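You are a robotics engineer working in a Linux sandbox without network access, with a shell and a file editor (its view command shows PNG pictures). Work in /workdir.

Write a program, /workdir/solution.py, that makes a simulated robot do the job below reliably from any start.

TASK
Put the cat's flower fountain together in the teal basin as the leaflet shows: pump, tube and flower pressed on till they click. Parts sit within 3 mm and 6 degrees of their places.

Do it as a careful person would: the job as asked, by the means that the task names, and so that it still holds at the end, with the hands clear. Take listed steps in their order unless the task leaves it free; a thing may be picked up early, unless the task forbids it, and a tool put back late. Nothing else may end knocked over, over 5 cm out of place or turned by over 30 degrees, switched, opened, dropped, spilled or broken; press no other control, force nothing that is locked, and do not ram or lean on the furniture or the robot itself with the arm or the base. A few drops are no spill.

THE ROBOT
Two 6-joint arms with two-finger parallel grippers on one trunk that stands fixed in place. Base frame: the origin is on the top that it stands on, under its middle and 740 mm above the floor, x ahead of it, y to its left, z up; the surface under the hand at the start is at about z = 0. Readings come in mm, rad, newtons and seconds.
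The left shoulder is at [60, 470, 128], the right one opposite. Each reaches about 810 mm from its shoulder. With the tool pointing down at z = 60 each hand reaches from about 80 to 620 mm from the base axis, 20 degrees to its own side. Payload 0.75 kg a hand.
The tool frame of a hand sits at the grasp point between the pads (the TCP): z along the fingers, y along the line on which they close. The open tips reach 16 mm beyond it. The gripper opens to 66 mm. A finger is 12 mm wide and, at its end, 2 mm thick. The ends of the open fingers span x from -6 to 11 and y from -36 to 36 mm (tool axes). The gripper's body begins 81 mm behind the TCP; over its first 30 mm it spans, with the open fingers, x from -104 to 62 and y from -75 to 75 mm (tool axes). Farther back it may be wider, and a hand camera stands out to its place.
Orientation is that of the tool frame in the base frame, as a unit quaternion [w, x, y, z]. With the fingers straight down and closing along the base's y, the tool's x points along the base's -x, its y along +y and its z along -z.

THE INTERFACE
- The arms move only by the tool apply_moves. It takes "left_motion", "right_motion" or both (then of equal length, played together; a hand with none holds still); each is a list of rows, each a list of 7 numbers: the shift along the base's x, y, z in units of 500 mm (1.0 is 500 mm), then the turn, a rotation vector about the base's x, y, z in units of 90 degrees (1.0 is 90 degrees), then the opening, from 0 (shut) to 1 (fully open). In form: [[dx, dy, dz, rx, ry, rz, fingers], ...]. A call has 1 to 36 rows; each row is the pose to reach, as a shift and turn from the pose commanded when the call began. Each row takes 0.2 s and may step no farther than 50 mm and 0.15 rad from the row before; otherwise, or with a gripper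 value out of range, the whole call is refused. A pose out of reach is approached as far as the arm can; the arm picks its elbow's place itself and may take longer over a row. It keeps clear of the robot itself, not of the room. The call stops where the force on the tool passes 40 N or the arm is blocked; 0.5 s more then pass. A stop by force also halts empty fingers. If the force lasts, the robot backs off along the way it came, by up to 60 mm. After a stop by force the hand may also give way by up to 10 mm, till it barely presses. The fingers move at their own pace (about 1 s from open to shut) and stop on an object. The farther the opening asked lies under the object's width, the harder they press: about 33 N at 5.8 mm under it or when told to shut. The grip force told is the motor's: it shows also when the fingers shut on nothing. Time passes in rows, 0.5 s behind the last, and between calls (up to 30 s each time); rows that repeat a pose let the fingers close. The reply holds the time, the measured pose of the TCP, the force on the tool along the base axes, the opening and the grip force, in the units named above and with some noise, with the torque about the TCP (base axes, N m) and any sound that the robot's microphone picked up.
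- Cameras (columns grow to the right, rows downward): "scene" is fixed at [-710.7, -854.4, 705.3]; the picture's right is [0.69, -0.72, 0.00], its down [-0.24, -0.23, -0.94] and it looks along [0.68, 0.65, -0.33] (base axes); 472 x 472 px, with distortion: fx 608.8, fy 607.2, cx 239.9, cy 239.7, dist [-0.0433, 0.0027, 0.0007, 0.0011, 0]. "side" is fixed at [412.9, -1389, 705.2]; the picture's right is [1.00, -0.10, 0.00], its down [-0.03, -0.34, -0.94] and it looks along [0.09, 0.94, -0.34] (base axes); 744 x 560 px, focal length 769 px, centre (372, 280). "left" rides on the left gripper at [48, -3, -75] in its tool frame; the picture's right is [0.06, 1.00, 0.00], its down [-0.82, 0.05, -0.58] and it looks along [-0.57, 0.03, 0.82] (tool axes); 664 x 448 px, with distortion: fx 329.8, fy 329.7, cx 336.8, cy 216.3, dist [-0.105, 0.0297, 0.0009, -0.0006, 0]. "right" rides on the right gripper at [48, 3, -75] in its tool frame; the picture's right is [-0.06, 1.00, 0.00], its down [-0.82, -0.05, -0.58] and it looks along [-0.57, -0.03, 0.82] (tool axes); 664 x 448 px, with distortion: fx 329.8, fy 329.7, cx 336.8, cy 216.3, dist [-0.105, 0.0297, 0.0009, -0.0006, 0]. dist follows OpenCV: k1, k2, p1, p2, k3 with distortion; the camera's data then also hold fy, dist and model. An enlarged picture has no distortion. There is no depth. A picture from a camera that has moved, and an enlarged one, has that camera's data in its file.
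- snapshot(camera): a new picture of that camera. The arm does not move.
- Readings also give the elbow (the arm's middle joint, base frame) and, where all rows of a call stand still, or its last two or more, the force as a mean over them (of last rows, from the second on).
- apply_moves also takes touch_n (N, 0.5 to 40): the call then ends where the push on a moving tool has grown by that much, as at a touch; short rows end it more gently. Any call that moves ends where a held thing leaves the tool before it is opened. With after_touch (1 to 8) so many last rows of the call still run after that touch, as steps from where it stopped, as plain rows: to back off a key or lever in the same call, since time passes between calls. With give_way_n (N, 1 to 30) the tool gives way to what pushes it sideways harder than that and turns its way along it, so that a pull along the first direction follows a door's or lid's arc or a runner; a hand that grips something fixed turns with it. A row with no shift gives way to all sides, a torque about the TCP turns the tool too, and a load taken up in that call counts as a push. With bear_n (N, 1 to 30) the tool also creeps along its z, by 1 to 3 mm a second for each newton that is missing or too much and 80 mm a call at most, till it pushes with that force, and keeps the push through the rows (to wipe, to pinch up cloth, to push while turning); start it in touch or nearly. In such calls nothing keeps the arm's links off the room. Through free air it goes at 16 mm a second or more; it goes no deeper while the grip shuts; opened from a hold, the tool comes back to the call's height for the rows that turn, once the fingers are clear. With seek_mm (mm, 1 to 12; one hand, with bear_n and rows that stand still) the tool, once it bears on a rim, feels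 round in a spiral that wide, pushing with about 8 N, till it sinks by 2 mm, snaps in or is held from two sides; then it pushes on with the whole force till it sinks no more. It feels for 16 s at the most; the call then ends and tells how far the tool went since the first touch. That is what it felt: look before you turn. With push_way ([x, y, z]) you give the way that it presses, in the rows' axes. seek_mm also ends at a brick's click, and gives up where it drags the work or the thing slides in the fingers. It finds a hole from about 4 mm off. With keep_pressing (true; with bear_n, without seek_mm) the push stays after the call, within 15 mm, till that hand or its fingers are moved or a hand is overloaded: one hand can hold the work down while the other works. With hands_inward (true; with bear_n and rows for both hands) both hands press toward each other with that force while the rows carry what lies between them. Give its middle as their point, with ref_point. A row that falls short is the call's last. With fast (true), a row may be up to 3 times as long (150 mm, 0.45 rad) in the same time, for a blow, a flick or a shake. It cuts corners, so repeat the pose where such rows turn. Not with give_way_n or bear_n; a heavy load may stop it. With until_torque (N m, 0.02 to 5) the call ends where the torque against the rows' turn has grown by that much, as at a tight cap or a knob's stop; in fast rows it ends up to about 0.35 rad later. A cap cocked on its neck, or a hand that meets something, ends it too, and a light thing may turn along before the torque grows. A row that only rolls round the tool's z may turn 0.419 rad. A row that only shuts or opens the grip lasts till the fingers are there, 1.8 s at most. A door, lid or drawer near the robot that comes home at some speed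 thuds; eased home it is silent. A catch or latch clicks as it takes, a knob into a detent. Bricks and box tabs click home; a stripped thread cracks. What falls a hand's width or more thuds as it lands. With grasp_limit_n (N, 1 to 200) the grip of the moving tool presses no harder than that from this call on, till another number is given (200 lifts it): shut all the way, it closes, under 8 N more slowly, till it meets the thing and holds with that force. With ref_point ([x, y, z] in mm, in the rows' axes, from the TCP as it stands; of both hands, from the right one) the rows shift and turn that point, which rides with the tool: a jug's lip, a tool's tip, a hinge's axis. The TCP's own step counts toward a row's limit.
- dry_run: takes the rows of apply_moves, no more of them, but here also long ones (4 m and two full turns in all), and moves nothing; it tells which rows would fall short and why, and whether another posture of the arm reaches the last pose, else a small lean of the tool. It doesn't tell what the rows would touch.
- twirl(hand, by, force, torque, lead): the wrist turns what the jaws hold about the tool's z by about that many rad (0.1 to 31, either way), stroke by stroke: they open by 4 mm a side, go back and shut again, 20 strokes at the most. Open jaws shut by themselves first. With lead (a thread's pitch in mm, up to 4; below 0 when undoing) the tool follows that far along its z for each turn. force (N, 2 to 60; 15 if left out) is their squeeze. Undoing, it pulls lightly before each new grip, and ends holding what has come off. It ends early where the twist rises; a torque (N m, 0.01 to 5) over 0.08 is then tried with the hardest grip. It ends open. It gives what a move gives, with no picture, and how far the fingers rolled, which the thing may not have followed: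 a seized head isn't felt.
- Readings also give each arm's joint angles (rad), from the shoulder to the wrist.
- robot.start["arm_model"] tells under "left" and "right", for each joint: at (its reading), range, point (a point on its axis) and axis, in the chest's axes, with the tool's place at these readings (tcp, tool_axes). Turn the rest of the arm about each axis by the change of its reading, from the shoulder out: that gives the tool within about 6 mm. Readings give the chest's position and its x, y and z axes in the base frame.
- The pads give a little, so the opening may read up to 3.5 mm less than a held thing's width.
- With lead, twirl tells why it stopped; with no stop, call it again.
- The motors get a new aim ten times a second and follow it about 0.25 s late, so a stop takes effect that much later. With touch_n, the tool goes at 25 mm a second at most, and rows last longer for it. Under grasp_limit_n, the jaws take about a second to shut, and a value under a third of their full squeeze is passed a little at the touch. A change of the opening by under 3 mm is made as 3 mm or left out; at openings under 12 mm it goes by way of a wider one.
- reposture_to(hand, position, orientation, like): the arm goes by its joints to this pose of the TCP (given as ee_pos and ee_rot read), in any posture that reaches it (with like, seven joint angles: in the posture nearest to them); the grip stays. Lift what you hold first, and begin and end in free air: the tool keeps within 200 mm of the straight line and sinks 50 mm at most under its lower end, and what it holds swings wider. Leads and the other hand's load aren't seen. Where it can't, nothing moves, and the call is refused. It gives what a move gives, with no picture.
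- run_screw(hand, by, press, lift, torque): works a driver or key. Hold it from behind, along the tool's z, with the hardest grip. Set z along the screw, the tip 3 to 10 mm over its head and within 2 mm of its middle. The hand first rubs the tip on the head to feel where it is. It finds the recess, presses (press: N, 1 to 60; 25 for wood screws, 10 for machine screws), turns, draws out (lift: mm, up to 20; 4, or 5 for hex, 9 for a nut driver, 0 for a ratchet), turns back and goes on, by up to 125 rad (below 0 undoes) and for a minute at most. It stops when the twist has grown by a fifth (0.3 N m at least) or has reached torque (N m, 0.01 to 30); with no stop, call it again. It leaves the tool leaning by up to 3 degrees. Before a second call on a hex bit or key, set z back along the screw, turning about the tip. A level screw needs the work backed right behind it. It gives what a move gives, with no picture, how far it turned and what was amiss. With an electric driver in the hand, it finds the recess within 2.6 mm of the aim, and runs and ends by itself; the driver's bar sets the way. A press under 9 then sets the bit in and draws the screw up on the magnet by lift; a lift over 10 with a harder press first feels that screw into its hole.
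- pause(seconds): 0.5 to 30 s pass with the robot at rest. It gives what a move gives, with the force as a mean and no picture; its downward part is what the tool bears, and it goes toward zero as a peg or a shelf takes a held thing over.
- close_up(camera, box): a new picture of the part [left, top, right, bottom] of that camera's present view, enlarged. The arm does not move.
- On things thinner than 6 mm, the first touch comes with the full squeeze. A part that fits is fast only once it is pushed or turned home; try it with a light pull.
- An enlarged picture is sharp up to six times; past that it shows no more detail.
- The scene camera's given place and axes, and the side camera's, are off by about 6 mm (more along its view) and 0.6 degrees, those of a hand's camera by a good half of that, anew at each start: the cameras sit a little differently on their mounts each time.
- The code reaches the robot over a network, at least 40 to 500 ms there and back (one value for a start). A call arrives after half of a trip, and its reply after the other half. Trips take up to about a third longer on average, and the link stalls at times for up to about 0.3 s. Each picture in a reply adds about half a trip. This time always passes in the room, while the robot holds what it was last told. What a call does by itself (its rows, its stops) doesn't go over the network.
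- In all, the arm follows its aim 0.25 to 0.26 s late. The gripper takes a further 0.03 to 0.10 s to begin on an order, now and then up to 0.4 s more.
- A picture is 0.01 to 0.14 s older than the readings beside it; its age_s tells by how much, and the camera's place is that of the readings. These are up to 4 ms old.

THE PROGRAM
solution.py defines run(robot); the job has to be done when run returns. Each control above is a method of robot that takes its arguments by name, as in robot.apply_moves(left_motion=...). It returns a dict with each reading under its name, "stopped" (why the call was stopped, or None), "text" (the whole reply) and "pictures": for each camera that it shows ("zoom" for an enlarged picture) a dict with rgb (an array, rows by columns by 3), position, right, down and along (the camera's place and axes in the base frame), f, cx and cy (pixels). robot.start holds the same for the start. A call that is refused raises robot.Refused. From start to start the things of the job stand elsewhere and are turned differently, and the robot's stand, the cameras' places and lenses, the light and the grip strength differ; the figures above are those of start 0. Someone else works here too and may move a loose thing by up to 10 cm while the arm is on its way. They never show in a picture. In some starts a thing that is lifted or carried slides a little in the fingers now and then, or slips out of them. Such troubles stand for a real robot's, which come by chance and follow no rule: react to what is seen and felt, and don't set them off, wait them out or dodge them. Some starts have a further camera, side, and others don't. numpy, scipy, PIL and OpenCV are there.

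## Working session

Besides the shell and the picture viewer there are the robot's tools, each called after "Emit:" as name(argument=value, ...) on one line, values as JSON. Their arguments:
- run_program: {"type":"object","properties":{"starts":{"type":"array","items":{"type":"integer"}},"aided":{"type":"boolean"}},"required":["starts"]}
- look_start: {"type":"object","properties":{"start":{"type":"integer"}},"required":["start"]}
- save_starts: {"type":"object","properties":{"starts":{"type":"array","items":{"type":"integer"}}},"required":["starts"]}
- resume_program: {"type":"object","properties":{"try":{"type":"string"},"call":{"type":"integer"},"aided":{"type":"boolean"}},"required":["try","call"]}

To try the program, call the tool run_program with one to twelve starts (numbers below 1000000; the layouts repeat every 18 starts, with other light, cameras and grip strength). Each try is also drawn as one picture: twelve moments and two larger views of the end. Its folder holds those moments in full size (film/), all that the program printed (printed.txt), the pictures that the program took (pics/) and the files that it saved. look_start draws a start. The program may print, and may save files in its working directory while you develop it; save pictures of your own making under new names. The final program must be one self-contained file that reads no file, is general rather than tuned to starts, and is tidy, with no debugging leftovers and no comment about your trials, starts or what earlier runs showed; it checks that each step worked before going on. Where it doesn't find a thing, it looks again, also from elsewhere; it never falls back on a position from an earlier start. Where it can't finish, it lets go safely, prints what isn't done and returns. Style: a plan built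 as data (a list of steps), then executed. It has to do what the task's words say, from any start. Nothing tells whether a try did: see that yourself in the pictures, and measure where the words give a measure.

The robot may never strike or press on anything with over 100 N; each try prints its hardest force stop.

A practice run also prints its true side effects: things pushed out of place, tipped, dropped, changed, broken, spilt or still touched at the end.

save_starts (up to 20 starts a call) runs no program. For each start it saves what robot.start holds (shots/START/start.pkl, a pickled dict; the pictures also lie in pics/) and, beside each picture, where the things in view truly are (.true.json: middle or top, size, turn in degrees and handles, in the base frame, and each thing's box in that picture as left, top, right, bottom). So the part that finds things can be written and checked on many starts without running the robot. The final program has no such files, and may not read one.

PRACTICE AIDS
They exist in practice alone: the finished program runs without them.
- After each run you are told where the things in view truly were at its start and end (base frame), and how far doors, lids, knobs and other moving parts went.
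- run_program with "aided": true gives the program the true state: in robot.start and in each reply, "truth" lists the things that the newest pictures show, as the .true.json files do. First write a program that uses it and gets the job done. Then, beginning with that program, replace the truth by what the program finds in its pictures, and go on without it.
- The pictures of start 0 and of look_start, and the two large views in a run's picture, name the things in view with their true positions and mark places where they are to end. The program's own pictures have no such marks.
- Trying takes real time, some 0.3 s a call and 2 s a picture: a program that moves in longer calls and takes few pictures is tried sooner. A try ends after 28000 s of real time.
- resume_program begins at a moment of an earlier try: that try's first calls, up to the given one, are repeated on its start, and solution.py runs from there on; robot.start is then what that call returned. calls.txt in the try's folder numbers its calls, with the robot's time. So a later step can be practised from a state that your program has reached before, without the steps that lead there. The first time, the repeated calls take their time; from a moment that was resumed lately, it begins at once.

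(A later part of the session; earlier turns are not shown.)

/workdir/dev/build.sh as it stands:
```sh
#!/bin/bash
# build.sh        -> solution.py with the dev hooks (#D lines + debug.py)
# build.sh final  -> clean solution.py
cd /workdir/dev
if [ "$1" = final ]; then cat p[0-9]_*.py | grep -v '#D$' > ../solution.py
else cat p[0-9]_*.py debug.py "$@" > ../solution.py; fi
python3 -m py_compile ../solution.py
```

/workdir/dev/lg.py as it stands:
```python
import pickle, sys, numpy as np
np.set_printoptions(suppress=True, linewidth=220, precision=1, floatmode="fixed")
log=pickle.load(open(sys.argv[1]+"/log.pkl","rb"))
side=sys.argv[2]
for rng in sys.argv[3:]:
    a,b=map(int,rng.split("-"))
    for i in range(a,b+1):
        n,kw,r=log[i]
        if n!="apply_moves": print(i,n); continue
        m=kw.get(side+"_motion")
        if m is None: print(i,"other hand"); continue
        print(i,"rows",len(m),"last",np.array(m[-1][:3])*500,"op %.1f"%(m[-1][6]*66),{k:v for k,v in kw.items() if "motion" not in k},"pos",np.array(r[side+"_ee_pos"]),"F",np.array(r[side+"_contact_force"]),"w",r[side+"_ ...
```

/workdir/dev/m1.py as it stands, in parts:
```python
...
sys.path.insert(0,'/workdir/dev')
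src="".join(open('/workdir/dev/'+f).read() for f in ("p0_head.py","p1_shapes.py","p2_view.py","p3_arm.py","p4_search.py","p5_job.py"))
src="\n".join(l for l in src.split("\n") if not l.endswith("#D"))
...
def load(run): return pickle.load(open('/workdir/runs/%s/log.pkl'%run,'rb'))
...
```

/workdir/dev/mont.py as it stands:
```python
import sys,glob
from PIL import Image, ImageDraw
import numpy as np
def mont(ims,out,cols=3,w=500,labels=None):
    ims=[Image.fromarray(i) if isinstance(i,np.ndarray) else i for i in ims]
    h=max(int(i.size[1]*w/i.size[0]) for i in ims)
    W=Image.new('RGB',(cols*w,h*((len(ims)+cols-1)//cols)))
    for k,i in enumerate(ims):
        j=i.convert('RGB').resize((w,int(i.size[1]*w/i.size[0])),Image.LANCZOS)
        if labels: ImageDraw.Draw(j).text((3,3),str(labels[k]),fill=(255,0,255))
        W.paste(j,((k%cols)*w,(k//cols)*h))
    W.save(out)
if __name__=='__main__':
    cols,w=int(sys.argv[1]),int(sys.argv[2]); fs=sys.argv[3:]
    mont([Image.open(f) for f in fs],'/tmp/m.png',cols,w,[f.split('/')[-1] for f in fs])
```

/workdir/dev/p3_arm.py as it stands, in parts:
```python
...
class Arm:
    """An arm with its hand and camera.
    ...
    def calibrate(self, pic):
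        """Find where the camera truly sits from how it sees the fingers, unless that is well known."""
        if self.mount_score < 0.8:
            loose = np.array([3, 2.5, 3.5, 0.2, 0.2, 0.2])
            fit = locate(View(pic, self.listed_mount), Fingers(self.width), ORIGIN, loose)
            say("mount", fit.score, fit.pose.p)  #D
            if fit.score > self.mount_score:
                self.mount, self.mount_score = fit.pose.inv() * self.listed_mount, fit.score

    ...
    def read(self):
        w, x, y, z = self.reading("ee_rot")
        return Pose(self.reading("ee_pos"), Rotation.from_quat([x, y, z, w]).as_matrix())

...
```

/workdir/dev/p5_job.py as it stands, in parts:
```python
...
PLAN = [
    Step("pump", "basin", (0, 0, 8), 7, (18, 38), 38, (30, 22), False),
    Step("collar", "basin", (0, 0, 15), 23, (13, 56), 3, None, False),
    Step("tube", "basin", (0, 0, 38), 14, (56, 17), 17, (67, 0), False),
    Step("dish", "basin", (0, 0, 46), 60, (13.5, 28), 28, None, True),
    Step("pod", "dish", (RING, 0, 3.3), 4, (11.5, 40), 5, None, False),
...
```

```bash
cd /workdir/dev; python3 - <<'EOF'
p=open('p3_arm.py').read()
p=p.replace("if self.mount_score < 0.8:","if self.mount_score < 0.92:").replace("np.array([3, 2.5, 3.5, 0.2, 0.2, 0.2])","np.array([5, 3.5, 6, 0.2, 0.2, 0.2])")
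open('p3_arm.py','w').write(p)
EOF
rm mounts.pkl
cd ../runs; for f in 0{18,20,21,36}_*/log.txt; do awk -v f=${f%%/*} '/pick collar/{c=1} c&&/gripped/{printf "%s %s/%s | ", substr(f,10), $3,$4; c=0}' $f; done; echo; grep -H "TROUBLE" 0{18,20,21,36}_*/log.txt | grep -v "no longer\|start142" | cut -c1-150; sed -n '/pick collar/,/CONFIRM collar/p' 036_start146/log.txt | grep -v spot | cut -c1-170 | head -50
```

```text
106 52.0/0.3 | 107 52.8/0.9 | 108 52.9/1.3 | 109 53.3/0.2 | 110 53.1/0.2 | 111 52.8/0.0 | 112 53.2/0.8 | 113 52.2/1.2 | 114 50.4/2.5 | 115 53.1/0.6 | 115 53.6/2.0 | 108 52.9/1.5 | 116 52.8/0.7 | 117 53.1/1.7 | 118 52.8/0.2 | 119 51.9/0.5 | 120 52.6/4.4 | 121 52.9/1.0 | 122 52.8/0.2 | 123 51.9/0.6 | 124 52.1/1.1 | 125 53.0/0.7 | 126 52.9/0.8 | 127 53.1/0.4 | 128 53.3/0.2 | 129 52.9/0.8 | 130 52.0/1.2 | 131 51.4/0.9 | 131 51.5/0.8 | 132 53.8/1.0 | 133 52.7/1.1 | 134 52.8/1.0 | 135 52.1/0.8 | 136 53.1/0.5 | 137 53.3/0.8 | 138 51.6/0.9 | 139 52.8/1.0 | 140 53.2/0.3 | 141 52.8/0.8 | 142 53.2/1.1 | 142 53.2/1.1 | 142 53.5/1.5 | 142 53.5/1.5 | 142 53.5/1.9 | 142 53.5/1.4 | 142 53.5/1.3 | 143 52.9/0.6 | 144 53.0/1.0 | 145 53.3/1.1 | 146 52.4/1.8 | 146 51.7/0.7 | 147 53.2/1.0 | 148 52.8/1.0 | 149 53.6/7.7 | 149 53.0/0.9 | 150 52.8/0.4 | 
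018_start115/log.txt: 84 TROUBLE collar stopped in row 2 (left hand): the held thing left the tool; the commanded pose is now the measured one [([0.0,
020_start121/log.txt:147 TROUBLE dish stopped in row 10 (left hand): the held thing left the tool; the commanded pose is now the measured one [([93.0,
020_start124/log.txt:204 TROUBLE pod the pod does not sit in its place [([8.0, 41.0, 25.0], [57.0, 71.0], 0), ([-9.0, -42.0, 25.0], [57.0, 71.0], 0)]
020_start125/log.txt:196 TROUBLE dish the dish was not found [([120.0, 264.0, -21.0], [8.0, 28.0], 0)]
021_start129/log.txt:142 TROUBLE dish stopped in row 7 (left hand): the held thing left the tool; the commanded pose is now the measured one 
021_start131/log.txt: 94 TROUBLE collar the part is not seen where it should be 
021_start134/log.txt:238 TROUBLE disc stopped in row 10 (right hand): the held thing left the tool; the commanded pose is now the measured one 
021_start134/log.txt:318 TROUBLE flower stopped in row 9 (right hand): the held thing left the tool; the commanded pose is now the measured one 
021_start134/log.txt:384 TROUBLE flower the flower was not found 
021_start134/log.txt:450 TROUBLE flower the flower was not found 
021_start137/log.txt:286 TROUBLE disc stopped in row 5 (right hand): the held thing left the tool; the commanded pose is now the measured one 
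036_start139/log.txt: 47 TROUBLE pump stopped in row 7 (left hand): the held thing left the tool; the commanded pose is now the measured one 
036_start146/log.txt: 89 TROUBLE collar the part is not seen where it should be 
036_start149/log.txt: 75 TROUBLE collar stopped in row 1 (left hand): the held thing left the tool; the commanded pose is now the measured one 
 75 pick collar yaw -82 of -67 roll 0 lean 12 open 66 room 24
 79   [42] see collar score 0.82 seen 621 moved [-2.1  1.1 -0.7] turned [0.1 0.1 0.0] 
 81   [43] see collar score 0.82 seen 652 moved [-1.7 -0.6 -0.0] turned [0.1 0.2 0.0] 
 81 above [ 0.8  1.7 27.3]
 83   [44] see collar score 0.85 seen 702 moved [0.2 0.2 0.4] turned [-0.0  0.2  0.0] 
 83 down [1.0 1.0 0.1]
 84 STOPPED stopped in row 2 (left hand): the held thing left the tool; the commanded pose is now the measured one
 85 gripped 52.4 1.8
 89   [45] part score 0.35 seen 541 moved [-20.9  21.8  -4.4] turned [-0.5 -1.9  0.5] near 0.24 wide 0.35
 89 TROUBLE collar the part is not seen where it should be 
 98   [46] stack score 0.76 seen 2953 moved [ 9.0  3.5 -0.9] turned [ 0.3 -0.8  0.0] 
103   [47] stack score 0.73 seen 3152 moved [-1.5 11.9 -2.4] turned [-0.0 -0.1  0.0] 
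108   [48] stack score 0.74 seen 2118 moved [ 1.6 -9.2  0.6] turned [-0.1 -0.0  0.0] 
112   [50] stack score 0.68 seen 2276 moved [ 4.9  4.8 -0.4] turned [-0.3  0.0  0.0] 
113 pick collar yaw -81 of -66 roll 0 lean 12 open 66 room 21
116   [52] see collar score 0.84 seen 622 moved [-2.6  0.7 -0.8] turned [0.0 0.4 0.0] 
119   [53] see collar score 0.82 seen 651 moved [-0.7 -0.3  0.6] turned [-0.1  0.7  0.0] 
119 above [ 0.2 -0.3 25.6]
121   [54] see collar score 0.82 seen 711 moved [-0.1  0.0 -0.2] turned [-0.2  0.9  0.0] 
121 down [ 0.1 -0.4  0.2]
122 STOPPED stopped in row 3 (left hand): the held thing left the tool; the commanded pose is now the measured one
123 gripped 51.7 0.7
127   [55] part score 0.84 seen 660 moved [-0.5  0.0  1.9] turned [-0.0  0.7 -0.8] near 0.83 wide 0.84
127   [56] stack score 0.77 seen 1123 moved [-14.3  -1.2   2.0] turned [-0.2  0.8 -0.0] 
129   [57] part score 0.83 seen 658 moved [-0.0  0.1 -0.1] turned [-0.0 -0.2 -0.1] near 0.83 wide 0.83
129   [58] stack score 0.84 seen 1361 moved [-1.0  0.4 -0.3] turned [0.1 0.1 0.0] 
131   [59] part score 0.83 seen 656 moved [-0.1  0.1 -0.1] turned [ 0.1 -0.2  0.1] near 0.83 wide 0.83
131   [60] stack score 0.83 seen 1117 moved [0.1 0.4 0.1] turned [-0.0 -0.0  0.0] 
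131 over [-0.5 -0.1  5.1] tilt 0.8 
132 lower 14 [-0.4 -0.9 15.3] tilt [ 1.0 -0.2 -0.1] F [-0.6 -0.2  2.8] w 52.8
133 lower -2 [ 0.1 -0.8  0.0] tilt [ 1.0 -0.4 -0.2] F [0.8 1.0 2.5] w 53.0
136   [61] stack score 0.75 seen 2044 moved [ 0.7  0.6 -0.2] turned [-0.2 -0.2  0.0] 
137   [62] inspect score 0.89 seen 608 moved [-0.0  0.2  0.2] turned [-0.0 -0.1 -0.0] near 0.89 wide 0.90
137 colour 0.89
137 CONFIRM collar (array([-0.0,  0.2,  0.2]), 'tilt 0.1') 
```

```bash
cd /workdir/runs; python3 ../dev/lg.py 036_start146 left 82-88; python3 ../dev/lg.py 036_start146 left 120-126; echo; python3 ../dev/lg.py 036_start149 left 72-78;  echo; grep -n "gripped\|STOPPED" 021_start131/log.txt | sed -n 2,5p; for f in 0{18,20,21,36}_*/log.txt; do awk -v f=${f%%/*} '/pick collar/{c=1} c&&/STOPPED/{printf "%s(%s) ", substr(f,10),$6} c&&/gripped/{c=0}' $f; done; python3 ../dev/mont.py 2 660 036_start146/d044* 036_start146/d045* 036_start146/d054* 036_start146/d055*
```

```text
82 rows 5 last [  0.0   0.0 -27.3] op 66.0 {'touch_n': 10} pos [256.5 194.0  32.4] F [ 0.5 -0.3  0.7] w 65.6 g 0.0  
83 snapshot
84 rows 6 last [0.0 0.0 0.0] op 53.0 {} pos [255.2 193.9  31.3] F [-0.1 -0.4  1.8] w 51.3 g 1.1 stopped in row 2 (left hand): the held thing left the tool;  
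85 rows 6 last [0.0 0.0 0.0] op 53.0 {} pos [254.5 194.1  31.3] F [-1.3  0.3 -0.1] w 52.4 g 1.8  
86 rows 7 last [  0.0   0.0 104.2] op 53.0 {} pos [254.0 194.7 129.0] F [-0.3  0.3 -1.8] w 53.0 g 0.1  
87 rows 5 last [ -20.0 -145.8  -15.0] op 53.0 {} pos [235.7  48.3 115.6] F [-1.3  2.8 -0.6] w 53.0 g 0.1  
88 rows 1 last [0.0 0.0 0.0] op 53.0 {} pos [236.5  47.2 115.8] F [-1.5  2.1 -1.2] w 53.0 g 0.0  
120 rows 5 last [  0.0   0.0 -25.6] op 66.0 {'touch_n': 10} pos [252.3 193.0  32.3] F [ 0.2 -0.5  1.2] w 66.0 g 0.0  
121 snapshot
122 rows 6 last [0.0 0.0 0.0] op 53.0 {} pos [251.4 192.8  31.1] F [-0.6 -0.5  0.8] w 51.7 g 1.0 stopped in row 3 (left hand): the held thing left the tool;  
123 rows 6 last [0.0 0.0 0.0] op 53.0 {} pos [251.4 192.8  31.1] F [ 0.3 -0.8  2.1] w 51.7 g 0.7  
124 rows 7 last [  0.0   0.0 102.6] op 53.0 {} pos [249.6 193.9 126.9] F [ 0.7 -1.2 -1.7] w 51.7 g 0.6  
125 rows 5 last [  -3.5 -143.9  -15.0] op 53.0 {} pos [248.4  52.2 116.3] F [-0.9  2.7 -0.5] w 51.7 g 0.4  
126 rows 1 last [0.0 0.0 0.0] op 53.0 {} pos [249.1  51.3 116.7] F [-1.0  4.1 -1.0] w 51.7 g 0.6  

72 snapshot
73 rows 6 last [0.0 0.0 0.0] op 53.0 {} pos [293.8 161.2  31.5] F [ 0.5 -0.8  0.4] w 53.0 g 0.5 stopped in row 4 (left hand): the held thing left the tool;  
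74 rows 6 last [0.0 0.0 0.0] op 53.0 {} pos [293.2 161.5  31.4] F [0.2 0.8 0.4] w 53.6 g 7.7  
75 rows 7 last [  0.0   0.0 103.4] op 53.0 {} pos [290.9 164.0  32.5] F [ 0.7  0.4 -2.3] w 52.1 g 0.6 stopped in row 1 (left hand): the held thing left the tool;  
76 rows 3 last [ 4.3 -2.3 79.3] op 53.0 {} pos [292.6 162.4 103.3] F [ 0.3  0.2 -1.6] w 52.1 g 0.6  
77 snapshot
78 rows 7 last [  0.0   0.0 -52.0] op 53.0 {} pos [298.4 160.9  64.4] F [-0.6  0.3  1.5] w 52.1 g 0.7  

70: 89 STOPPED stopped in row 3 (left hand): the held thing left the tool; the commanded pose is now the measured one
71: 90 gripped 51.4 0.9
89:131 STOPPED stopped in row 2 (left hand): the held thing left the tool; the commanded pose is now the measured one
90:132 gripped 51.5 0.8
106(3) 107(4) 108(4) 110(6) 111(2) 113(4) 114(2) 108(4) 116(5) 117(4) 118(4) 119(2) 120(2) 121(4) 122(5) 123(2) 124(4) 125(3) 126(5) 127(5) 129(5) 130(4) 131(3) 131(2) 132(2) 133(2) 134(4) 135(3) 138(3) 139(3) 141(4) 143(4) 144(4) 146(2) 146(3) 148(3) 149(4) 149(2) 150(3) 
```

View /tmp/m.png

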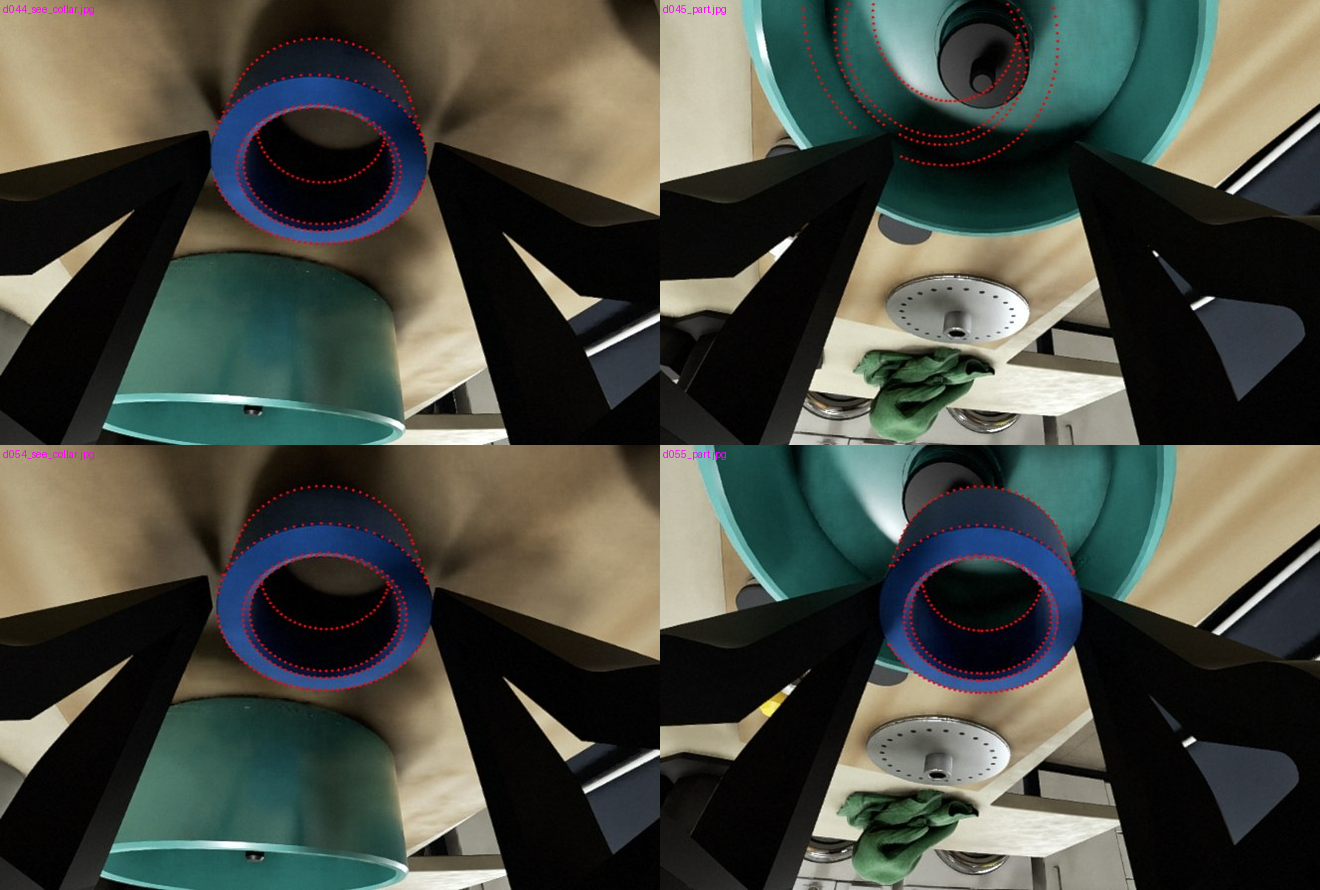

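```bash
cd /workdir/dev; cat > m5.py <<'EOF'
import pickle, glob, os, numpy as np
for d in sorted(glob.glob('/workdir/runs/0*_start*')):
    run=os.path.basename(d)
    if run[:3] not in ("018","020","021","036") or not os.path.exists(d+"/log.pkl"): continue
    log=pickle.load(open(d+"/log.pkl","rb")); seq=[]; out=[]
    for i,(n,kw,r) in enumerate(log):
        if n!="apply_moves" or "left_motion" not in kw: continue
        if abs(kw["left_motion"][-1][6]*66-53)<0.1: seq.append("%.1f/%.1f%s"%(r["left_width"],r["left_finger_force"],"!" if r.get("stopped") and "left the" in r["stopped"] else ""))
        elif seq: out.append(" ".join(seq[:5])); seq=[]
    print(run[9:], " || ".join(out[:3]))
EOF
python3 m5.py
```

```text
106 52.0/0.3! 52.0/1.0 52.0/0.7 52.0/1.4 52.0/1.0
107 52.8/0.9! 52.8/0.7 52.8/0.7 52.8/0.7 52.8/0.6
108 52.9/1.3! 52.7/1.0 52.7/0.7 52.7/0.5 52.7/0.8
109 53.3/0.2 53.3/0.5 53.3/0.5 53.3/0.4 53.3/0.5
110 53.1/0.2! 53.1/0.7 53.5/1.9 53.5/1.9 53.5/1.4
111 52.8/0.0! 52.8/0.3 52.8/0.4 52.8/0.3 52.8/0.4
112 53.2/0.8 53.2/1.3 53.2/1.3 53.2/1.2 53.2/1.0
113 52.2/1.2! 52.2/0.7 52.2/0.8 52.2/0.7 52.2/0.5
114 50.4/2.5! 52.0/0.5 52.0/1.1 52.0/1.1 52.0/0.1
115 53.1/0.6 53.1/0.1 53.1/0.6 53.4/0.2 53.1/0.7 || 53.6/2.0 53.4/0.4 53.1/0.6 53.1/1.0 53.4/1.0
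108 52.9/1.1! 52.9/1.5 52.7/1.1 52.7/0.6 52.7/0.4
116 52.8/0.4! 52.8/0.7 52.8/0.8 52.8/0.7 52.8/0.4
117 53.1/0.8! 53.1/1.7 52.8/1.0 52.8/0.3 52.8/0.6
118 52.8/0.1! 52.8/0.2 52.8/0.6 52.8/0.1 52.8/0.8
119 51.9/1.0! 51.9/0.5 51.9/0.7 51.9/0.7 51.9/0.5
120 51.5/1.3! 52.6/4.4 52.9/1.0 52.9/0.4 52.9/1.0
121 52.9/0.7! 52.9/1.0 52.9/1.1 52.9/0.6 52.9/0.7
122 52.8/0.9! 52.8/0.2 52.8/0.2 52.8/0.4 52.8/0.5
123 52.1/0.8! 51.9/0.6 51.9/0.5 51.9/1.1 51.9/0.5
124 52.2/1.1! 52.1/1.1 52.1/0.9 52.1/1.0 52.1/1.1
125 52.9/0.1! 53.0/0.7 53.0/0.5 53.0/0.5 53.0/0.6
126 52.9/0.8! 52.9/0.8 52.9/1.3 52.9/0.7 52.9/0.8
127 53.1/0.3! 53.1/0.4 53.1/0.7 53.1/0.7 53.1/0.9
128 53.3/0.2 53.3/0.5 53.3/0.4 53.3/0.7 53.3/0.6
129 52.9/0.8! 52.9/0.8 52.9/0.9 52.9/0.2 52.9/0.4
130 52.0/1.1! 52.0/1.2 52.0/0.7 52.0/0.8 52.0/1.3
131 51.5/1.3! 51.4/0.9 54.2/0.1 54.2/0.1 54.2/0.0 || 52.4/1.9! 51.5/0.8 51.4/0.4 51.4/0.6 51.4/0.6
132 51.2/2.5! 53.8/1.0 52.1/0.5 52.1/1.3 52.1/0.8
133 51.9/1.1! 52.7/1.1 52.9/0.7 52.9/0.5 52.7/0.5
134 52.8/0.4! 52.8/1.0 52.8/0.5 52.8/0.5 52.8/0.4
135 52.1/1.5! 52.1/0.8 52.1/1.0 52.1/0.6 52.1/0.4
136 53.1/0.5 53.1/1.3 53.1/0.3 53.1/1.0 53.1/0.4
137 53.3/0.8 53.3/1.0 53.3/0.3 53.3/0.9 53.3/0.9
138 51.6/0.6! 51.6/0.9 51.6/1.0 51.6/1.0 51.6/1.0
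139 52.7/0.3! 52.8/1.0 52.8/0.5 52.8/0.4 52.8/0.4
140 53.2/0.3 53.2/0.9 53.2/0.7 53.2/0.2 53.2/0.7
141 52.8/0.8! 52.8/0.8 52.8/0.9 52.8/1.1 52.8/1.1
142 53.2/1.1 52.8/0.6! 52.8/0.3 52.8/0.2 52.8/0.8 || 53.2/1.1 52.8/0.6! 52.8/0.2 52.8/0.2 52.8/0.3 || 53.5/1.5 52.8/0.3! 52.8/0.5 52.8/0.5 52.8/0.5
143 52.9/0.7! 52.9/0.6 52.9/0.8 52.9/0.7 52.9/1.0
144 53.0/1.3! 53.0/1.0 53.0/1.2 53.0/0.9 53.0/0.9
145 53.3/1.1 53.3/0.5 53.3/1.1 53.3/0.3 53.3/0.4
146 51.3/1.1! 52.4/1.8 53.0/0.1 53.0/0.1 53.0/0.0 || 51.7/1.0! 51.7/0.7 51.7/0.6 51.7/0.4 51.7/0.6
147 53.2/1.0 53.2/0.1 53.2/0.8 53.2/0.5 53.2/0.3
148 51.3/1.4! 52.8/1.0 52.8/0.9 52.8/1.5 52.8/1.0
149 53.0/0.5! 53.6/7.7 52.1/0.6! 52.1/0.6 52.1/0.7 || 53.0/0.3! 53.0/0.9 53.0/0.5 53.0/0.7 53.0/0.7
150 51.2/1.7! 52.8/0.4 52.8/0.5 52.8/0.8 52.8/0.8
```

```bash
cd /workdir/dev; cat > e_collar.py <<'EOF'


PLAN[:] = [PLAN[0], PLAN[1]._replace(squeeze=6)]
_press = Arm.press
Arm.press = lambda self, most: _press(self, most) if most > 28 else None
EOF
./build.sh e_collar.py
```

```text
(no output)
```

Emit:
run_program(starts=[142,146,131,149,115,132], aided=true)

```text
start 142: the program ran to its end; ended at 267 s after 218 calls; force stops 0; side effects: none; picture: runs/037_start142/film.png
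truly, at the start (base frame, mm): fountain basin middle [212.0, 41.0, 39.0], turned -97.0 degrees; foam collar middle [237.0, 184.0, 19.0], turned -97.0 degrees; filter dish middle [345.0, 299.0, 18.0], turned -97.0 degrees; charcoal pod middle [123.0, -71.0, 15.0], turned -97.0 degrees; charcoal pod middle [198.0, -100.0, 15.0], turned -97.0 degrees; drinking disc middle [277.0, -241.0, 21.0], turned -97.0 degrees; fountain pump middle [153.0, 172.0, 30.0], turned -97.0 degrees; riser tube middle [173.0, 243.0, 42.0], turned -97.0 degrees; flower spout middle [123.0, -161.0, 24.0], turned -97.0 degrees; flower fountain board middle [254.0, 36.0, 12.0], turned -97.0 degrees; flower fountain leaflet middle [602.0, 409.0, 133.0], turned -94.0 degrees; resin cartridge middle [372.0, -155.0, -142.0], turned -90.0 degrees
truly, at the end (base frame, mm): fountain basin middle [212.0, 41.0, 39.0], turned -97.0 degrees; foam collar middle [237.0, 184.0, 19.0], turned -97.0 degrees; filter dish middle [345.0, 299.0, 18.0], turned -97.0 degrees; charcoal pod middle [123.0, -71.0, 15.0], turned -97.0 degrees; charcoal pod middle [198.0, -100.0, 15.0], turned -97.0 degrees; drinking disc middle [277.0, -241.0, 21.0], turned -97.0 degrees; fountain pump middle [177.0, 188.0, 30.0], turned -95.0 degrees; riser tube middle [174.0, 242.0, 42.0], turned -96.0 degrees; flower spout middle [123.0, -161.0, 24.0], turned -97.0 degrees; green t-shirt middle [311.0, -452.0, 32.0], its own corners (two of the hem, then the upper outer ends) [[315.0, -531.0, 1.0], [307.0, -459.0, 1.0], [409.0, -403.0, 1.0], [234.0, -507.0, 1.0]], the middle of its top edge [333.0, -368.0, 5.0], 20% lying open; flower fountain leaflet middle [602.0, 409.0, 133.0], turned -94.0 degrees; flower fountain board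 middle [254.0, 36.0, 12.0], turned -97.0 degrees; resin cartridge middle [372.0, -155.0, -142.0], turned -90.0 degrees
At the pump: the pump is no longer where it was
At the pump: the pump is no longer where it was
At the pump: the pump is no longer where it was
At the pump: the pump is no longer where it was
At the pump: the pump is no longer where it was
At the pump: the pump is no longer where it was
At the pump: stopped in row 5 (left hand): the force on the tool changed by as much as was asked; the commanded pose now lies on the row's line, as far along as the tool got
At the pump: stopped in row 5 (left hand): the force on the tool changed by as much as was asked; the commanded pose now lies on the row's line, as far along as the tool got
At the pump: stopped in row 5 (left hand): the force on the tool changed by as much as was asked; the commanded pose now lies on the row's line, as far along as the tool got
At the pump: stopped in row 5 (left hand): the force on the tool changed by as much as was asked; the commanded pose now lies on the row's line, as far along as the tool got
Not done: pump, collar

start 146: the program ran to its end; ended at 444 s after 337 calls; force stops 0; side effects: none; picture: runs/037_start146/film.png
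truly, at the start (base frame, mm): fountain basin middle [236.0, 54.0, 39.0], turned -95.0 degrees; foam collar middle [257.0, 198.0, 19.0], turned -95.0 degrees; filter dish middle [361.0, 316.0, 18.0], turned -95.0 degrees; charcoal pod middle [152.0, -60.0, 15.0], turned -95.0 degrees; charcoal pod middle [227.0, -88.0, 15.0], turned -95.0 degrees; drinking disc middle [311.0, -226.0, 21.0], turned -95.0 degrees; fountain pump middle [174.0, 182.0, 30.0], turned -95.0 degrees; riser tube middle [192.0, 254.0, 42.0], turned -95.0 degrees; flower spout middle [154.0, -151.0, 24.0], turned -95.0 degrees; flower fountain board middle [278.0, 50.0, 12.0], turned -95.0 degrees; flower fountain leaflet middle [589.0, 416.0, 133.0], turned -93.0 degrees; resin cartridge middle [372.0, -155.0, -142.0], turned -90.0 degrees; filter base middle [316.0, 120.0, -141.0], turned -90.0 degrees; green t-shirt middle [311.0, -452.0, 32.0], its own corners (two of the hem, then the upper outer ends) [[315.0, -531.0, 1.0], [307.0, -459.0, 1.0], [409.0, -403.0, 1.0], [234.0, -507.0, 1.0]], the middle of its top edge [333.0, -368.0, 5.0], 20% lying open; water purifier board middle [260.0, 120.0, -168.0], turned -90.0 degrees
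truly, at the end (base frame, mm): fountain basin middle [234.0, 60.0, 39.0], turned -96.0 degrees; foam collar middle [236.0, 49.0, 47.0], turned -108.0 degrees; filter dish middle [361.0, 316.0, 18.0], turned -95.0 degrees; charcoal pod middle [152.0, -61.0, 15.0], turned -95.0 degrees; charcoal pod middle [227.0, -88.0, 15.0], turned -95.0 degrees; drinking disc middle [311.0, -226.0, 21.0], turned -95.0 degrees; fountain pump middle [234.0, 60.0, 38.0], turned -98.0 degrees; riser tube middle [192.0, 254.0, 42.0], turned -95.0 degrees; flower spout middle [154.0, -151.0, 24.0], turned -95.0 degrees; green t-shirt middle [311.0, -452.0, 32.0], its own corners (two of the hem, then the upper outer ends) [[315.0, -531.0, 1.0], [307.0, -459.0, 1.0], [409.0, -403.0, 1.0], [234.0, -507.0, 1.0]], the middle of its top edge [333.0, -368.0, 5.0], 20% lying open; flower fountain leaflet middle [589.0, 416.0, 133.0], turned -93.0 degrees; flower fountain board middle [278.0, 50.0, 12.0], turned -95.0 degrees; resin cartridge middle [372.0, -155.0, -142.0], turned -90.0 degrees
truly, parts that move: brown carton back bottom flap turns from 90 (shut) to 0 (open) degrees: 0 at the start, 0 to 0 on the way, 0 at the end; brown carton front bottom flap turns from 90 (shut) to 0 (open) degrees: 0 at the start, 0 to 0 on the way, 0 at the end; brown carton left bottom flap turns from 90 (shut) to 0 (open) degrees: 0 at the start, 0 to 0 on the way, 0 at the end
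At the pump: the pump is no longer where it was
At the pump: the pump is no longer where it was
At the collar: the collar is not between the fingers
At the collar: stopped in row 6 (left hand): the held thing left the tool; the commanded pose is now the measured one
At the collar: the collar was not found
At the collar: the collar was not found
Not done: collar

start 131: the program ran to its end; ended at 294 s after 252 calls; force stops 0; side effects: none; picture: runs/037_start131/film.png
truly, at the start (base frame, mm): fountain basin middle [271.0, 17.0, 39.0], turned -97.0 degrees; foam collar middle [294.0, 160.0, 19.0], turned -97.0 degrees; filter dish middle [401.0, 276.0, 18.0], turned -97.0 degrees; charcoal pod middle [183.0, -96.0, 15.0], turned -97.0 degrees; charcoal pod middle [259.0, -125.0, 15.0], turned -97.0 degrees; drinking disc middle [339.0, -265.0, 21.0], turned -97.0 degrees; fountain pump middle [211.0, 147.0, 30.0], turned -97.0 degrees; riser tube middle [230.0, 218.0, 42.0], turned -97.0 degrees; flower spout middle [184.0, -186.0, 24.0], turned -97.0 degrees; flower fountain board middle [312.0, 12.0, 12.0], turned -97.0 degrees; flower fountain leaflet middle [635.0, 360.0, 133.0], turned -86.0 degrees
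truly, at the end (base frame, mm): fountain basin middle [271.0, 17.0, 39.0], turned -97.0 degrees; foam collar middle [294.0, 160.0, 19.0], turned -97.0 degrees; filter dish middle [401.0, 276.0, 18.0], turned -97.0 degrees; charcoal pod middle [183.0, -96.0, 15.0], turned -97.0 degrees; charcoal pod middle [259.0, -125.0, 15.0], turned -97.0 degrees; drinking disc middle [339.0, -265.0, 21.0], turned -97.0 degrees; fountain pump middle [211.0, 147.0, 30.0], turned -97.0 degrees; riser tube middle [230.0, 218.0, 42.0], turned -97.0 degrees; flower spout middle [184.0, -186.0, 24.0], turned -97.0 degrees; green t-shirt middle [361.0, -502.0, 32.0], its own corners (two of the hem, then the upper outer ends) [[365.0, -581.0, 1.0], [357.0, -509.0, 1.0], [459.0, -453.0, 1.0], [284.0, -557.0, 1.0]], the middle of its top edge [383.0, -418.0, 5.0], 20% lying open; flower fountain leaflet middle [635.0, 360.0, 133.0], turned -86.0 degrees; flower fountain board middle [312.0, 12.0, 12.0], turned -97.0 degrees
At the pump: the pump is no longer where it was
At the pump: the pump is no longer where it was
At the pump: the pump is no longer where it was
At the pump: the pump is no longer where it was
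At the pump: the pump is no longer where it was
At the pump: the pump is no longer where it was
At the pump: the pump is no longer where it was
At the pump: the pump is no longer where it was
At the pump: the pump is no longer where it was
At the pump: the pump is no longer where it was
Not done: pump, collar

start 149: the program ran to its end; ended at 301 s after 268 calls; force stops 0; side effects: none; picture: runs/037_start149/film.png
truly, at the start (base frame, mm): fountain basin middle [271.0, 17.0, 39.0], turned -97.0 degrees; foam collar middle [294.0, 160.0, 19.0], turned -97.0 degrees; filter dish middle [401.0, 276.0, 18.0], turned -97.0 degrees; charcoal pod middle [183.0, -96.0, 15.0], turned -97.0 degrees; charcoal pod middle [259.0, -125.0, 15.0], turned -97.0 degrees; drinking disc middle [339.0, -265.0, 21.0], turned -97.0 degrees; fountain pump middle [211.0, 147.0, 30.0], turned -97.0 degrees; riser tube middle [230.0, 218.0, 42.0], turned -97.0 degrees; flower spout middle [184.0, -186.0, 24.0], turned -97.0 degrees; flower fountain board middle [312.0, 12.0, 12.0], turned -97.0 degrees; flower fountain leaflet middle [635.0, 360.0, 133.0], turned -86.0 degrees; filter housing middle [418.0, 342.0, -110.0], turned -90.0 degrees; resin cartridge middle [422.0, -205.0, -142.0], turned -90.0 degrees; filter base middle [366.0, 70.0, -141.0], turned -90.0 degrees; water purifier board middle [310.0, 70.0, -168.0], turned -90.0 degrees
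truly, at the end (base frame, mm): fountain basin middle [271.0, 17.0, 39.0], turned -97.0 degrees; foam collar middle [294.0, 160.0, 19.0], turned -97.0 degrees; filter dish middle [401.0, 276.0, 18.0], turned -97.0 degrees; charcoal pod middle [183.0, -96.0, 15.0], turned -97.0 degrees; charcoal pod middle [259.0, -125.0, 15.0], turned -97.0 degrees; drinking disc middle [339.0, -265.0, 21.0], turned -97.0 degrees; fountain pump middle [211.0, 147.0, 30.0], turned -97.0 degrees; riser tube middle [230.0, 218.0, 42.0], turned -97.0 degrees; flower spout middle [184.0, -186.0, 24.0], turned -97.0 degrees; green t-shirt middle [361.0, -502.0, 32.0], its own corners (two of the hem, then the upper outer ends) [[365.0, -581.0, 1.0], [357.0, -509.0, 1.0], [459.0, -453.0, 1.0], [284.0, -557.0, 1.0]], the middle of its top edge [383.0, -418.0, 5.0], 20% lying open; flower fountain leaflet middle [635.0, 360.0, 133.0], turned -86.0 degrees; filter housing middle [418.0, 342.0, -110.0], turned -90.0 degrees; resin cartridge middle [422.0, -205.0, -142.0], turned -90.0 degrees; flower fountain board middle [312.0, 12.0, 12.0], turned -97.0 degrees
At the pump: the pump is no longer where it was
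At the pump: the pump is no longer where it was
At the pump: the pump is no longer where it was
At the pump: the pump is no longer where it was
At the pump: the pump is no longer where it was
At the pump: the pump is no longer where it was
At the pump: the pump is no longer where it was
At the pump: the pump is no longer where it was
At the pump: the pump is no longer where it was
At the pump: the pump is no longer where it was
Not done: pump, collar

start 115: the program ran to its end; ended at 296 s after 264 calls; force stops 0; side effects: none; picture: runs/037_start115/film.png
truly, at the start (base frame, mm): fountain basin middle [267.0, 14.0, 39.0], turned -99.0 degrees; foam collar middle [298.0, 156.0, 19.0], turned -99.0 degrees; filter dish middle [411.0, 266.0, 18.0], turned -99.0 degrees; charcoal pod middle [174.0, -94.0, 15.0], turned -99.0 degrees; charcoal pod middle [248.0, -127.0, 15.0], turned -99.0 degrees; drinking disc middle [321.0, -271.0, 21.0], turned -99.0 degrees; fountain pump middle [214.0, 147.0, 30.0], turned -99.0 degrees; riser tube middle [237.0, 217.0, 42.0], turned -99.0 degrees; flower spout middle [170.0, -185.0, 24.0], turned -99.0 degrees; flower fountain board middle [309.0, 7.0, 12.0], turned -99.0 degrees; filter base middle [366.0, 70.0, -141.0], turned -90.0 degrees; flower fountain leaflet middle [648.0, 366.0, 133.0], turned -91.0 degrees; water purifier board middle [310.0, 70.0, -168.0], turned -90.0 degrees; resin cartridge middle [422.0, -205.0, -142.0], turned -90.0 degrees; green t-shirt middle [361.0, -502.0, 32.0], its own corners (two of the hem, then the upper outer ends) [[365.0, -581.0, 1.0], [357.0, -509.0, 1.0], [459.0, -453.0, 1.0], [284.0, -557.0, 1.0]], the middle of its top edge [383.0, -418.0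, 5.0], 20% lying open
truly, at the end (base frame, mm): fountain basin middle [267.0, 14.0, 39.0], turned -99.0 degrees; foam collar middle [298.0, 156.0, 19.0], turned -99.0 degrees; filter dish middle [411.0, 266.0, 18.0], turned -99.0 degrees; charcoal pod middle [174.0, -94.0, 15.0], turned -99.0 degrees; charcoal pod middle [248.0, -127.0, 15.0], turned -99.0 degrees; drinking disc middle [321.0, -271.0, 21.0], turned -99.0 degrees; fountain pump middle [214.0, 147.0, 30.0], turned -99.0 degrees; riser tube middle [237.0, 217.0, 42.0], turned -99.0 degrees; flower spout middle [170.0, -185.0, 24.0], turned -99.0 degrees; green t-shirt middle [361.0, -502.0, 32.0], its own corners (two of the hem, then the upper outer ends) [[365.0, -581.0, 1.0], [357.0, -509.0, 1.0], [459.0, -453.0, 1.0], [284.0, -557.0, 1.0]], the middle of its top edge [383.0, -418.0, 5.0], 20% lying open; flower fountain leaflet middle [648.0, 366.0, 133.0], turned -91.0 degrees; resin cartridge middle [422.0, -205.0, -142.0], turned -90.0 degrees; flower fountain board middle [309.0, 7.0, 12.0], turned -99.0 degrees
At the pump: the pump is no longer where it was
At the pump: the pump is no longer where it was
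At the pump: the pump is no longer where it was
At the pump: the pump is no longer where it was
At the pump: the pump is no longer where it was
At the pump: the pump is no longer where it was
At the pump: the pump is no longer where it was
At the pump: the pump is no longer where it was
At the pump: the pump is no longer where it was
At the pump: the pump is no longer where it was
Not done: pump, collar

start 132: the program ran to its end; ended at 458 s after 327 calls; force stops 0; side effects: none; picture: runs/037_start132/film.png
truly, at the start (base frame, mm): fountain basin middle [226.0, 13.0, 39.0], turned -91.0 degrees; foam collar middle [235.0, 158.0, 19.0], turned -91.0 degrees; filter dish middle [329.0, 284.0, 18.0], turned -91.0 degrees; charcoal pod middle [151.0, -108.0, 15.0], turned -91.0 degrees; charcoal pod middle [229.0, -129.0, 15.0], turned -91.0 degrees; drinking disc middle [323.0, -260.0, 21.0], turned -91.0 degrees; fountain pump middle [153.0, 136.0, 30.0], turned -91.0 degrees; riser tube middle [165.0, 209.0, 42.0], turned -91.0 degrees; flower spout middle [161.0, -198.0, 24.0], turned -91.0 degrees; flower fountain board middle [268.0, 13.0, 12.0], turned -91.0 degrees; flower fountain leaflet middle [578.0, 410.0, 133.0], turned -88.0 degrees; green t-shirt middle [311.0, -452.0, 32.0], its own corners (two of the hem, then the upper outer ends) [[315.0, -531.0, 1.0], [307.0, -459.0, 1.0], [409.0, -403.0, 1.0], [234.0, -507.0, 1.0]], the middle of its top edge [333.0, -368.0, 5.0], 20% lying open
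truly, at the end (base frame, mm): fountain basin middle [220.0, 20.0, 39.0], turned -90.0 degrees; foam collar middle [254.0, 58.0, 45.0], turned -32.0 degrees; filter dish middle [329.0, 284.0, 18.0], turned -91.0 degrees; charcoal pod middle [151.0, -108.0, 15.0], turned -91.0 degrees; charcoal pod middle [220.0, 20.0, 28.0], turned -67.0 degrees; drinking disc middle [323.0, -260.0, 21.0], turned -91.0 degrees; fountain pump middle [153.0, 136.0, 30.0], turned -91.0 degrees; riser tube middle [165.0, 209.0, 42.0], turned -91.0 degrees; flower spout middle [161.0, -198.0, 24.0], turned -91.0 degrees; green t-shirt middle [311.0, -452.0, 32.0], its own corners (two of the hem, then the upper outer ends) [[315.0, -531.0, 1.0], [307.0, -459.0, 1.0], [409.0, -403.0, 1.0], [234.0, -507.0, 1.0]], the middle of its top edge [333.0, -368.0, 5.0], 20% lying open; flower fountain leaflet middle [578.0, 410.0, 133.0], turned -88.0 degrees; flower fountain board middle [268.0, 13.0, 12.0], turned -91.0 degrees
The pump sits in its place under the full push, but no click was heard.
At the collar: the collar is not between the fingers
At the collar: the collar is not in its place
At the collar: stopped in row 7 (left hand): the held thing left the tool; the commanded pose is now the measured one
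At the collar: the part is not seen where it should be
At the collar: the collar is no longer where it was
At the collar: the collar is no longer where it was
At the collar: the collar is no longer where it was
At the collar: the collar is no longer where it was
At the collar: the collar is no longer where it was
At the collar: the collar is no longer where it was
Not done: collar
```

```bash
cd /workdir/runs; grep "spot pump\|mount" 037_start131/log.txt | head -8 | cut -c1-170; grep mount 037_start142/log.txt; grep -v "^ *[0-9]*   \[" 037_start146/log.txt | cut -c1-170 | sed -n '/gripped 36/,$p' | head -50;  python3 ../dev/lg.py 037_start146 left 112-135 | cut -c1-170
```

```text
  0 mount 0.9831324951392856 [ 3.7 -1.1  1.1]
  0 mount 0.9801970246266792 [ 0.6  2.4 -6.5]
  6   [2] spot pump score 0.50 seen 480 moved [-0.5 -1.0 -0.4] turned [-1.5  0.5  0.0] trust 0.50 at [187.0 -74.0  12.0]
 11   [5] spot pump score 0.95 seen 405 moved [-0.0  0.4  0.4] turned [ 0.7 -0.2 -0.0] trust 0.95 at [210.0 151.0   6.0]
 21   [9] spot pump score 0.61 seen 273 moved [-0.5  0.3  1.7] turned [ 1.7  1.5 -0.0] trust 0.61 at [ 260.0 -129.0    5.0]
 25   [11] spot pump score 0.62 seen 417 moved [-0.3 -0.3  1.1] turned [0.6 1.1 0.0] trust 0.62 at [ 182.0 -106.0    6.0]
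 26   [12] spot pump score 0.58 seen 404 moved [0.5 0.6 0.7] turned [ 2.0 -1.0  0.1] trust 0.58 at [ 256.0 -130.0    7.0]
 30   [14] spot pump score 0.52 seen 468 moved [-0.3 -0.2  1.2] turned [1.6 0.1 0.0] trust 0.52 at [ 248.0 -131.0    8.0]
  0 mount 0.9564800732165499 [-6.6  6.2 11.9]
  0 mount 0.9780888877970587 [ 5.4 -2.5 -4.0]
 99 gripped 36.5 33.0
107 over [-0.7 -0.2  5.1] tilt 0.5 [([0.0, 1.0, 11.0], [28.0, 72.0], 1)]
108 lower -2 [ 0.4 -0.2  1.1] tilt [-0.4 -0.5  0.0] F [-1.9  0.9  8.3] w 36.5
112 colour 0.69
112 CONFIRM pump (array([-0.1, -0.0,  0.8]), 'tilt 0.3') [([0.0, 0.0, 0.0], [17.0, 61.0], 0)]
118 on top [ 0.9 -0.4  1.0] tilt [ 0.1 -0.2 -0.2] F [-1.7 -0.1  8.9] w 21.6
119 press 4 sunk 0.1 [-1.5  2.9 11.5]
120 press 8 sunk 0.2 [-0.9  2.4 14.5]
121 SOUND heard snap
121 press 12 sunk 1.1 [-0.9  2.5 19.7]
126 colour 0.86
126 CONFIRM pump (array([ 0.0, -0.0, -0.1]), 'tilt 0.0') [([0.0, 0.0, -1.0], [16.0, 60.0], 0)]
126 pick collar yaw -67 of -67 roll 0 lean 12 open 66 room 33
132 above [-0.2  1.2 27.0]
134 down [-0.2  0.5 -0.2]
135 STOPPED stopped in row 2 (left hand): the held thing left the tool; the commanded pose is now the measured one
136 gripped 49.9 0.9
136 TROUBLE collar the collar is not between the fingers [([20.0, 143.0, -20.0], [8.0, 30.0], 0)]
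157 pick collar yaw -66 of -66 roll 0 lean 12 open 66 room 35
163 above [-1.5  0.3 25.7]
165 down [-1.2  0.5 -1.0]
166 STOPPED stopped in row 2 (left hand): the held thing left the tool; the commanded pose is now the measured one
167 gripped 50.2 0.9
177 over [ 0.2 -0.3  5.9] tilt 0.5 [([0.0, 0.0, 24.0], [52.0, 74.0], 0)]
178 lower 14 [ 2.3 -1.0 17.8] tilt [ 0.5 -0.8 -0.3] F [-3.6 -0.5  9.3] w 51.7
179 STOPPED stopped in row 4 (left hand): the force on the tool changed by as much as was asked; the commanded pose now lies on the row's line, as far along as the tool g
179 lower -2 [ 2.5 -0.7 12.1] tilt [ 0.7 -0.7 -0.4] F [ 2.0  0.3 -1.6] w 53.0
179 STUCK 12.148909889052092
180 STOPPED stopped in row 6 (left hand): the held thing left the tool; the commanded pose is now the measured one
180 TROUBLE collar stopped in row 6 (left hand): the held thing left the tool; the commanded pose is now the measured one [([2.0, -11.0, 8.0], [16.0, 79.0], 42)]
257 TROUBLE collar the collar was not found [([2.0, -11.0, 8.0], [15.0, 79.0], 41)]
335 TROUBLE collar the collar was not found [([2.0, -11.0, 8.0], [15.0, 79.0], 41)]
112 close_up
113 rows 6 last [0.0 0.0 0.0] op 22.0 {} pos [233.3  52.3  88.7] F [ 0.1 -2.6 -1.4] w 21.6 g 0.0  
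114 snapshot
115 rows 6 last [  0.6  -1.7 -33.7] op 22.0 {} pos [234.8  48.1  68.6] F [ 1.3 -0.4  2.2] w 21.6 g 0.0  
116 rows 7 last [-0.1  0.7  0.3] op 22.0 {} pos [234.4  48.7  69.6] F [ 0.6 -0.5  1.0] w 21.6 g 0.0  
117 snapshot
118 rows 3 last [ 0.0  0.0 -8.2] op 22.0 {} pos [234.2  48.0  64.2] F [-0.7  1.5  8.9] w 21.6 g 0.3  
119 rows 2 last [-0.9  2.2 -4.8] op 22.0 {} pos [234.1  48.0  64.1] F [-1.5  2.9 11.5] w 21.6 g 0.3  
120 rows 2 last [-0.9  2.2 -4.8] op 22.0 {} pos [234.1  48.1  64.0] F [-0.9  2.4 14.5] w 21.6 g 0.3  
121 rows 2 last [-0.9  2.2 -4.8] op 22.0 {} pos [234.0  48.7  63.1] F [-0.9  2.5 19.7] w 21.6 g 0.1  snap
122 rows 2 last [ 2.7 -6.6 14.3] op 22.0 {} pos [234.1  48.6  63.2] F [-1.3  4.2  8.5] w 21.6 g 0.0  
123 rows 6 last [ 0.0  0.0 60.0] op 22.0 {} pos [232.1  51.8 106.1] F [ 0.4 -0.6 -2.1] w 21.6 g 0.1  
124 rows 6 last [0.0 0.0 0.0] op 66.0 {} pos [231.4  51.3 108.0] F [ 0.1 -0.4 -1.3] w 66.0 g 0.0  
125 snapshot
126 close_up
127 rows 6 last [ 0.0  0.0 77.0] op 66.0 {} pos [232.4  48.1 182.3] F [-0.2 -1.3 -1.6] w 66.0 g 0.1  
128 rows 6 last [ 16.7 164.2 -28.2] op 66.0 {} pos [250.4 210.1 165.8] F [ 1.3 -2.5  0.2] w 66.0 g 0.1  
129 rows 3 last [  0.0   0.0 -62.4] op 66.0 {} pos [249.7 211.0 110.1] F [-0.9  0.2  0.5] w 66.0 g 0.1  
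130 snapshot
131 rows 7 last [  5.9 -18.4 -50.5] op 66.0 {} pos [256.8 194.5  59.3] F [ 0.1 -0.6  0.5] w 66.0 g 0.2  
132 snapshot
133 rows 5 last [  0.0   0.0 -27.0] op 66.0 {'touch_n': 10} pos [256.0 194.5  32.2] F [0.9 0.1 2.6] w 66.0 g 0.0  
134 snapshot
135 rows 6 last [0.0 0.0 0.0] op 50.0 {} pos [255.4 194.0  31.9] F [ 0.2 -0.1  0.4] w 49.9 g 0.2 stopped in row 2 (left hand): the held thing left the tool;  
```

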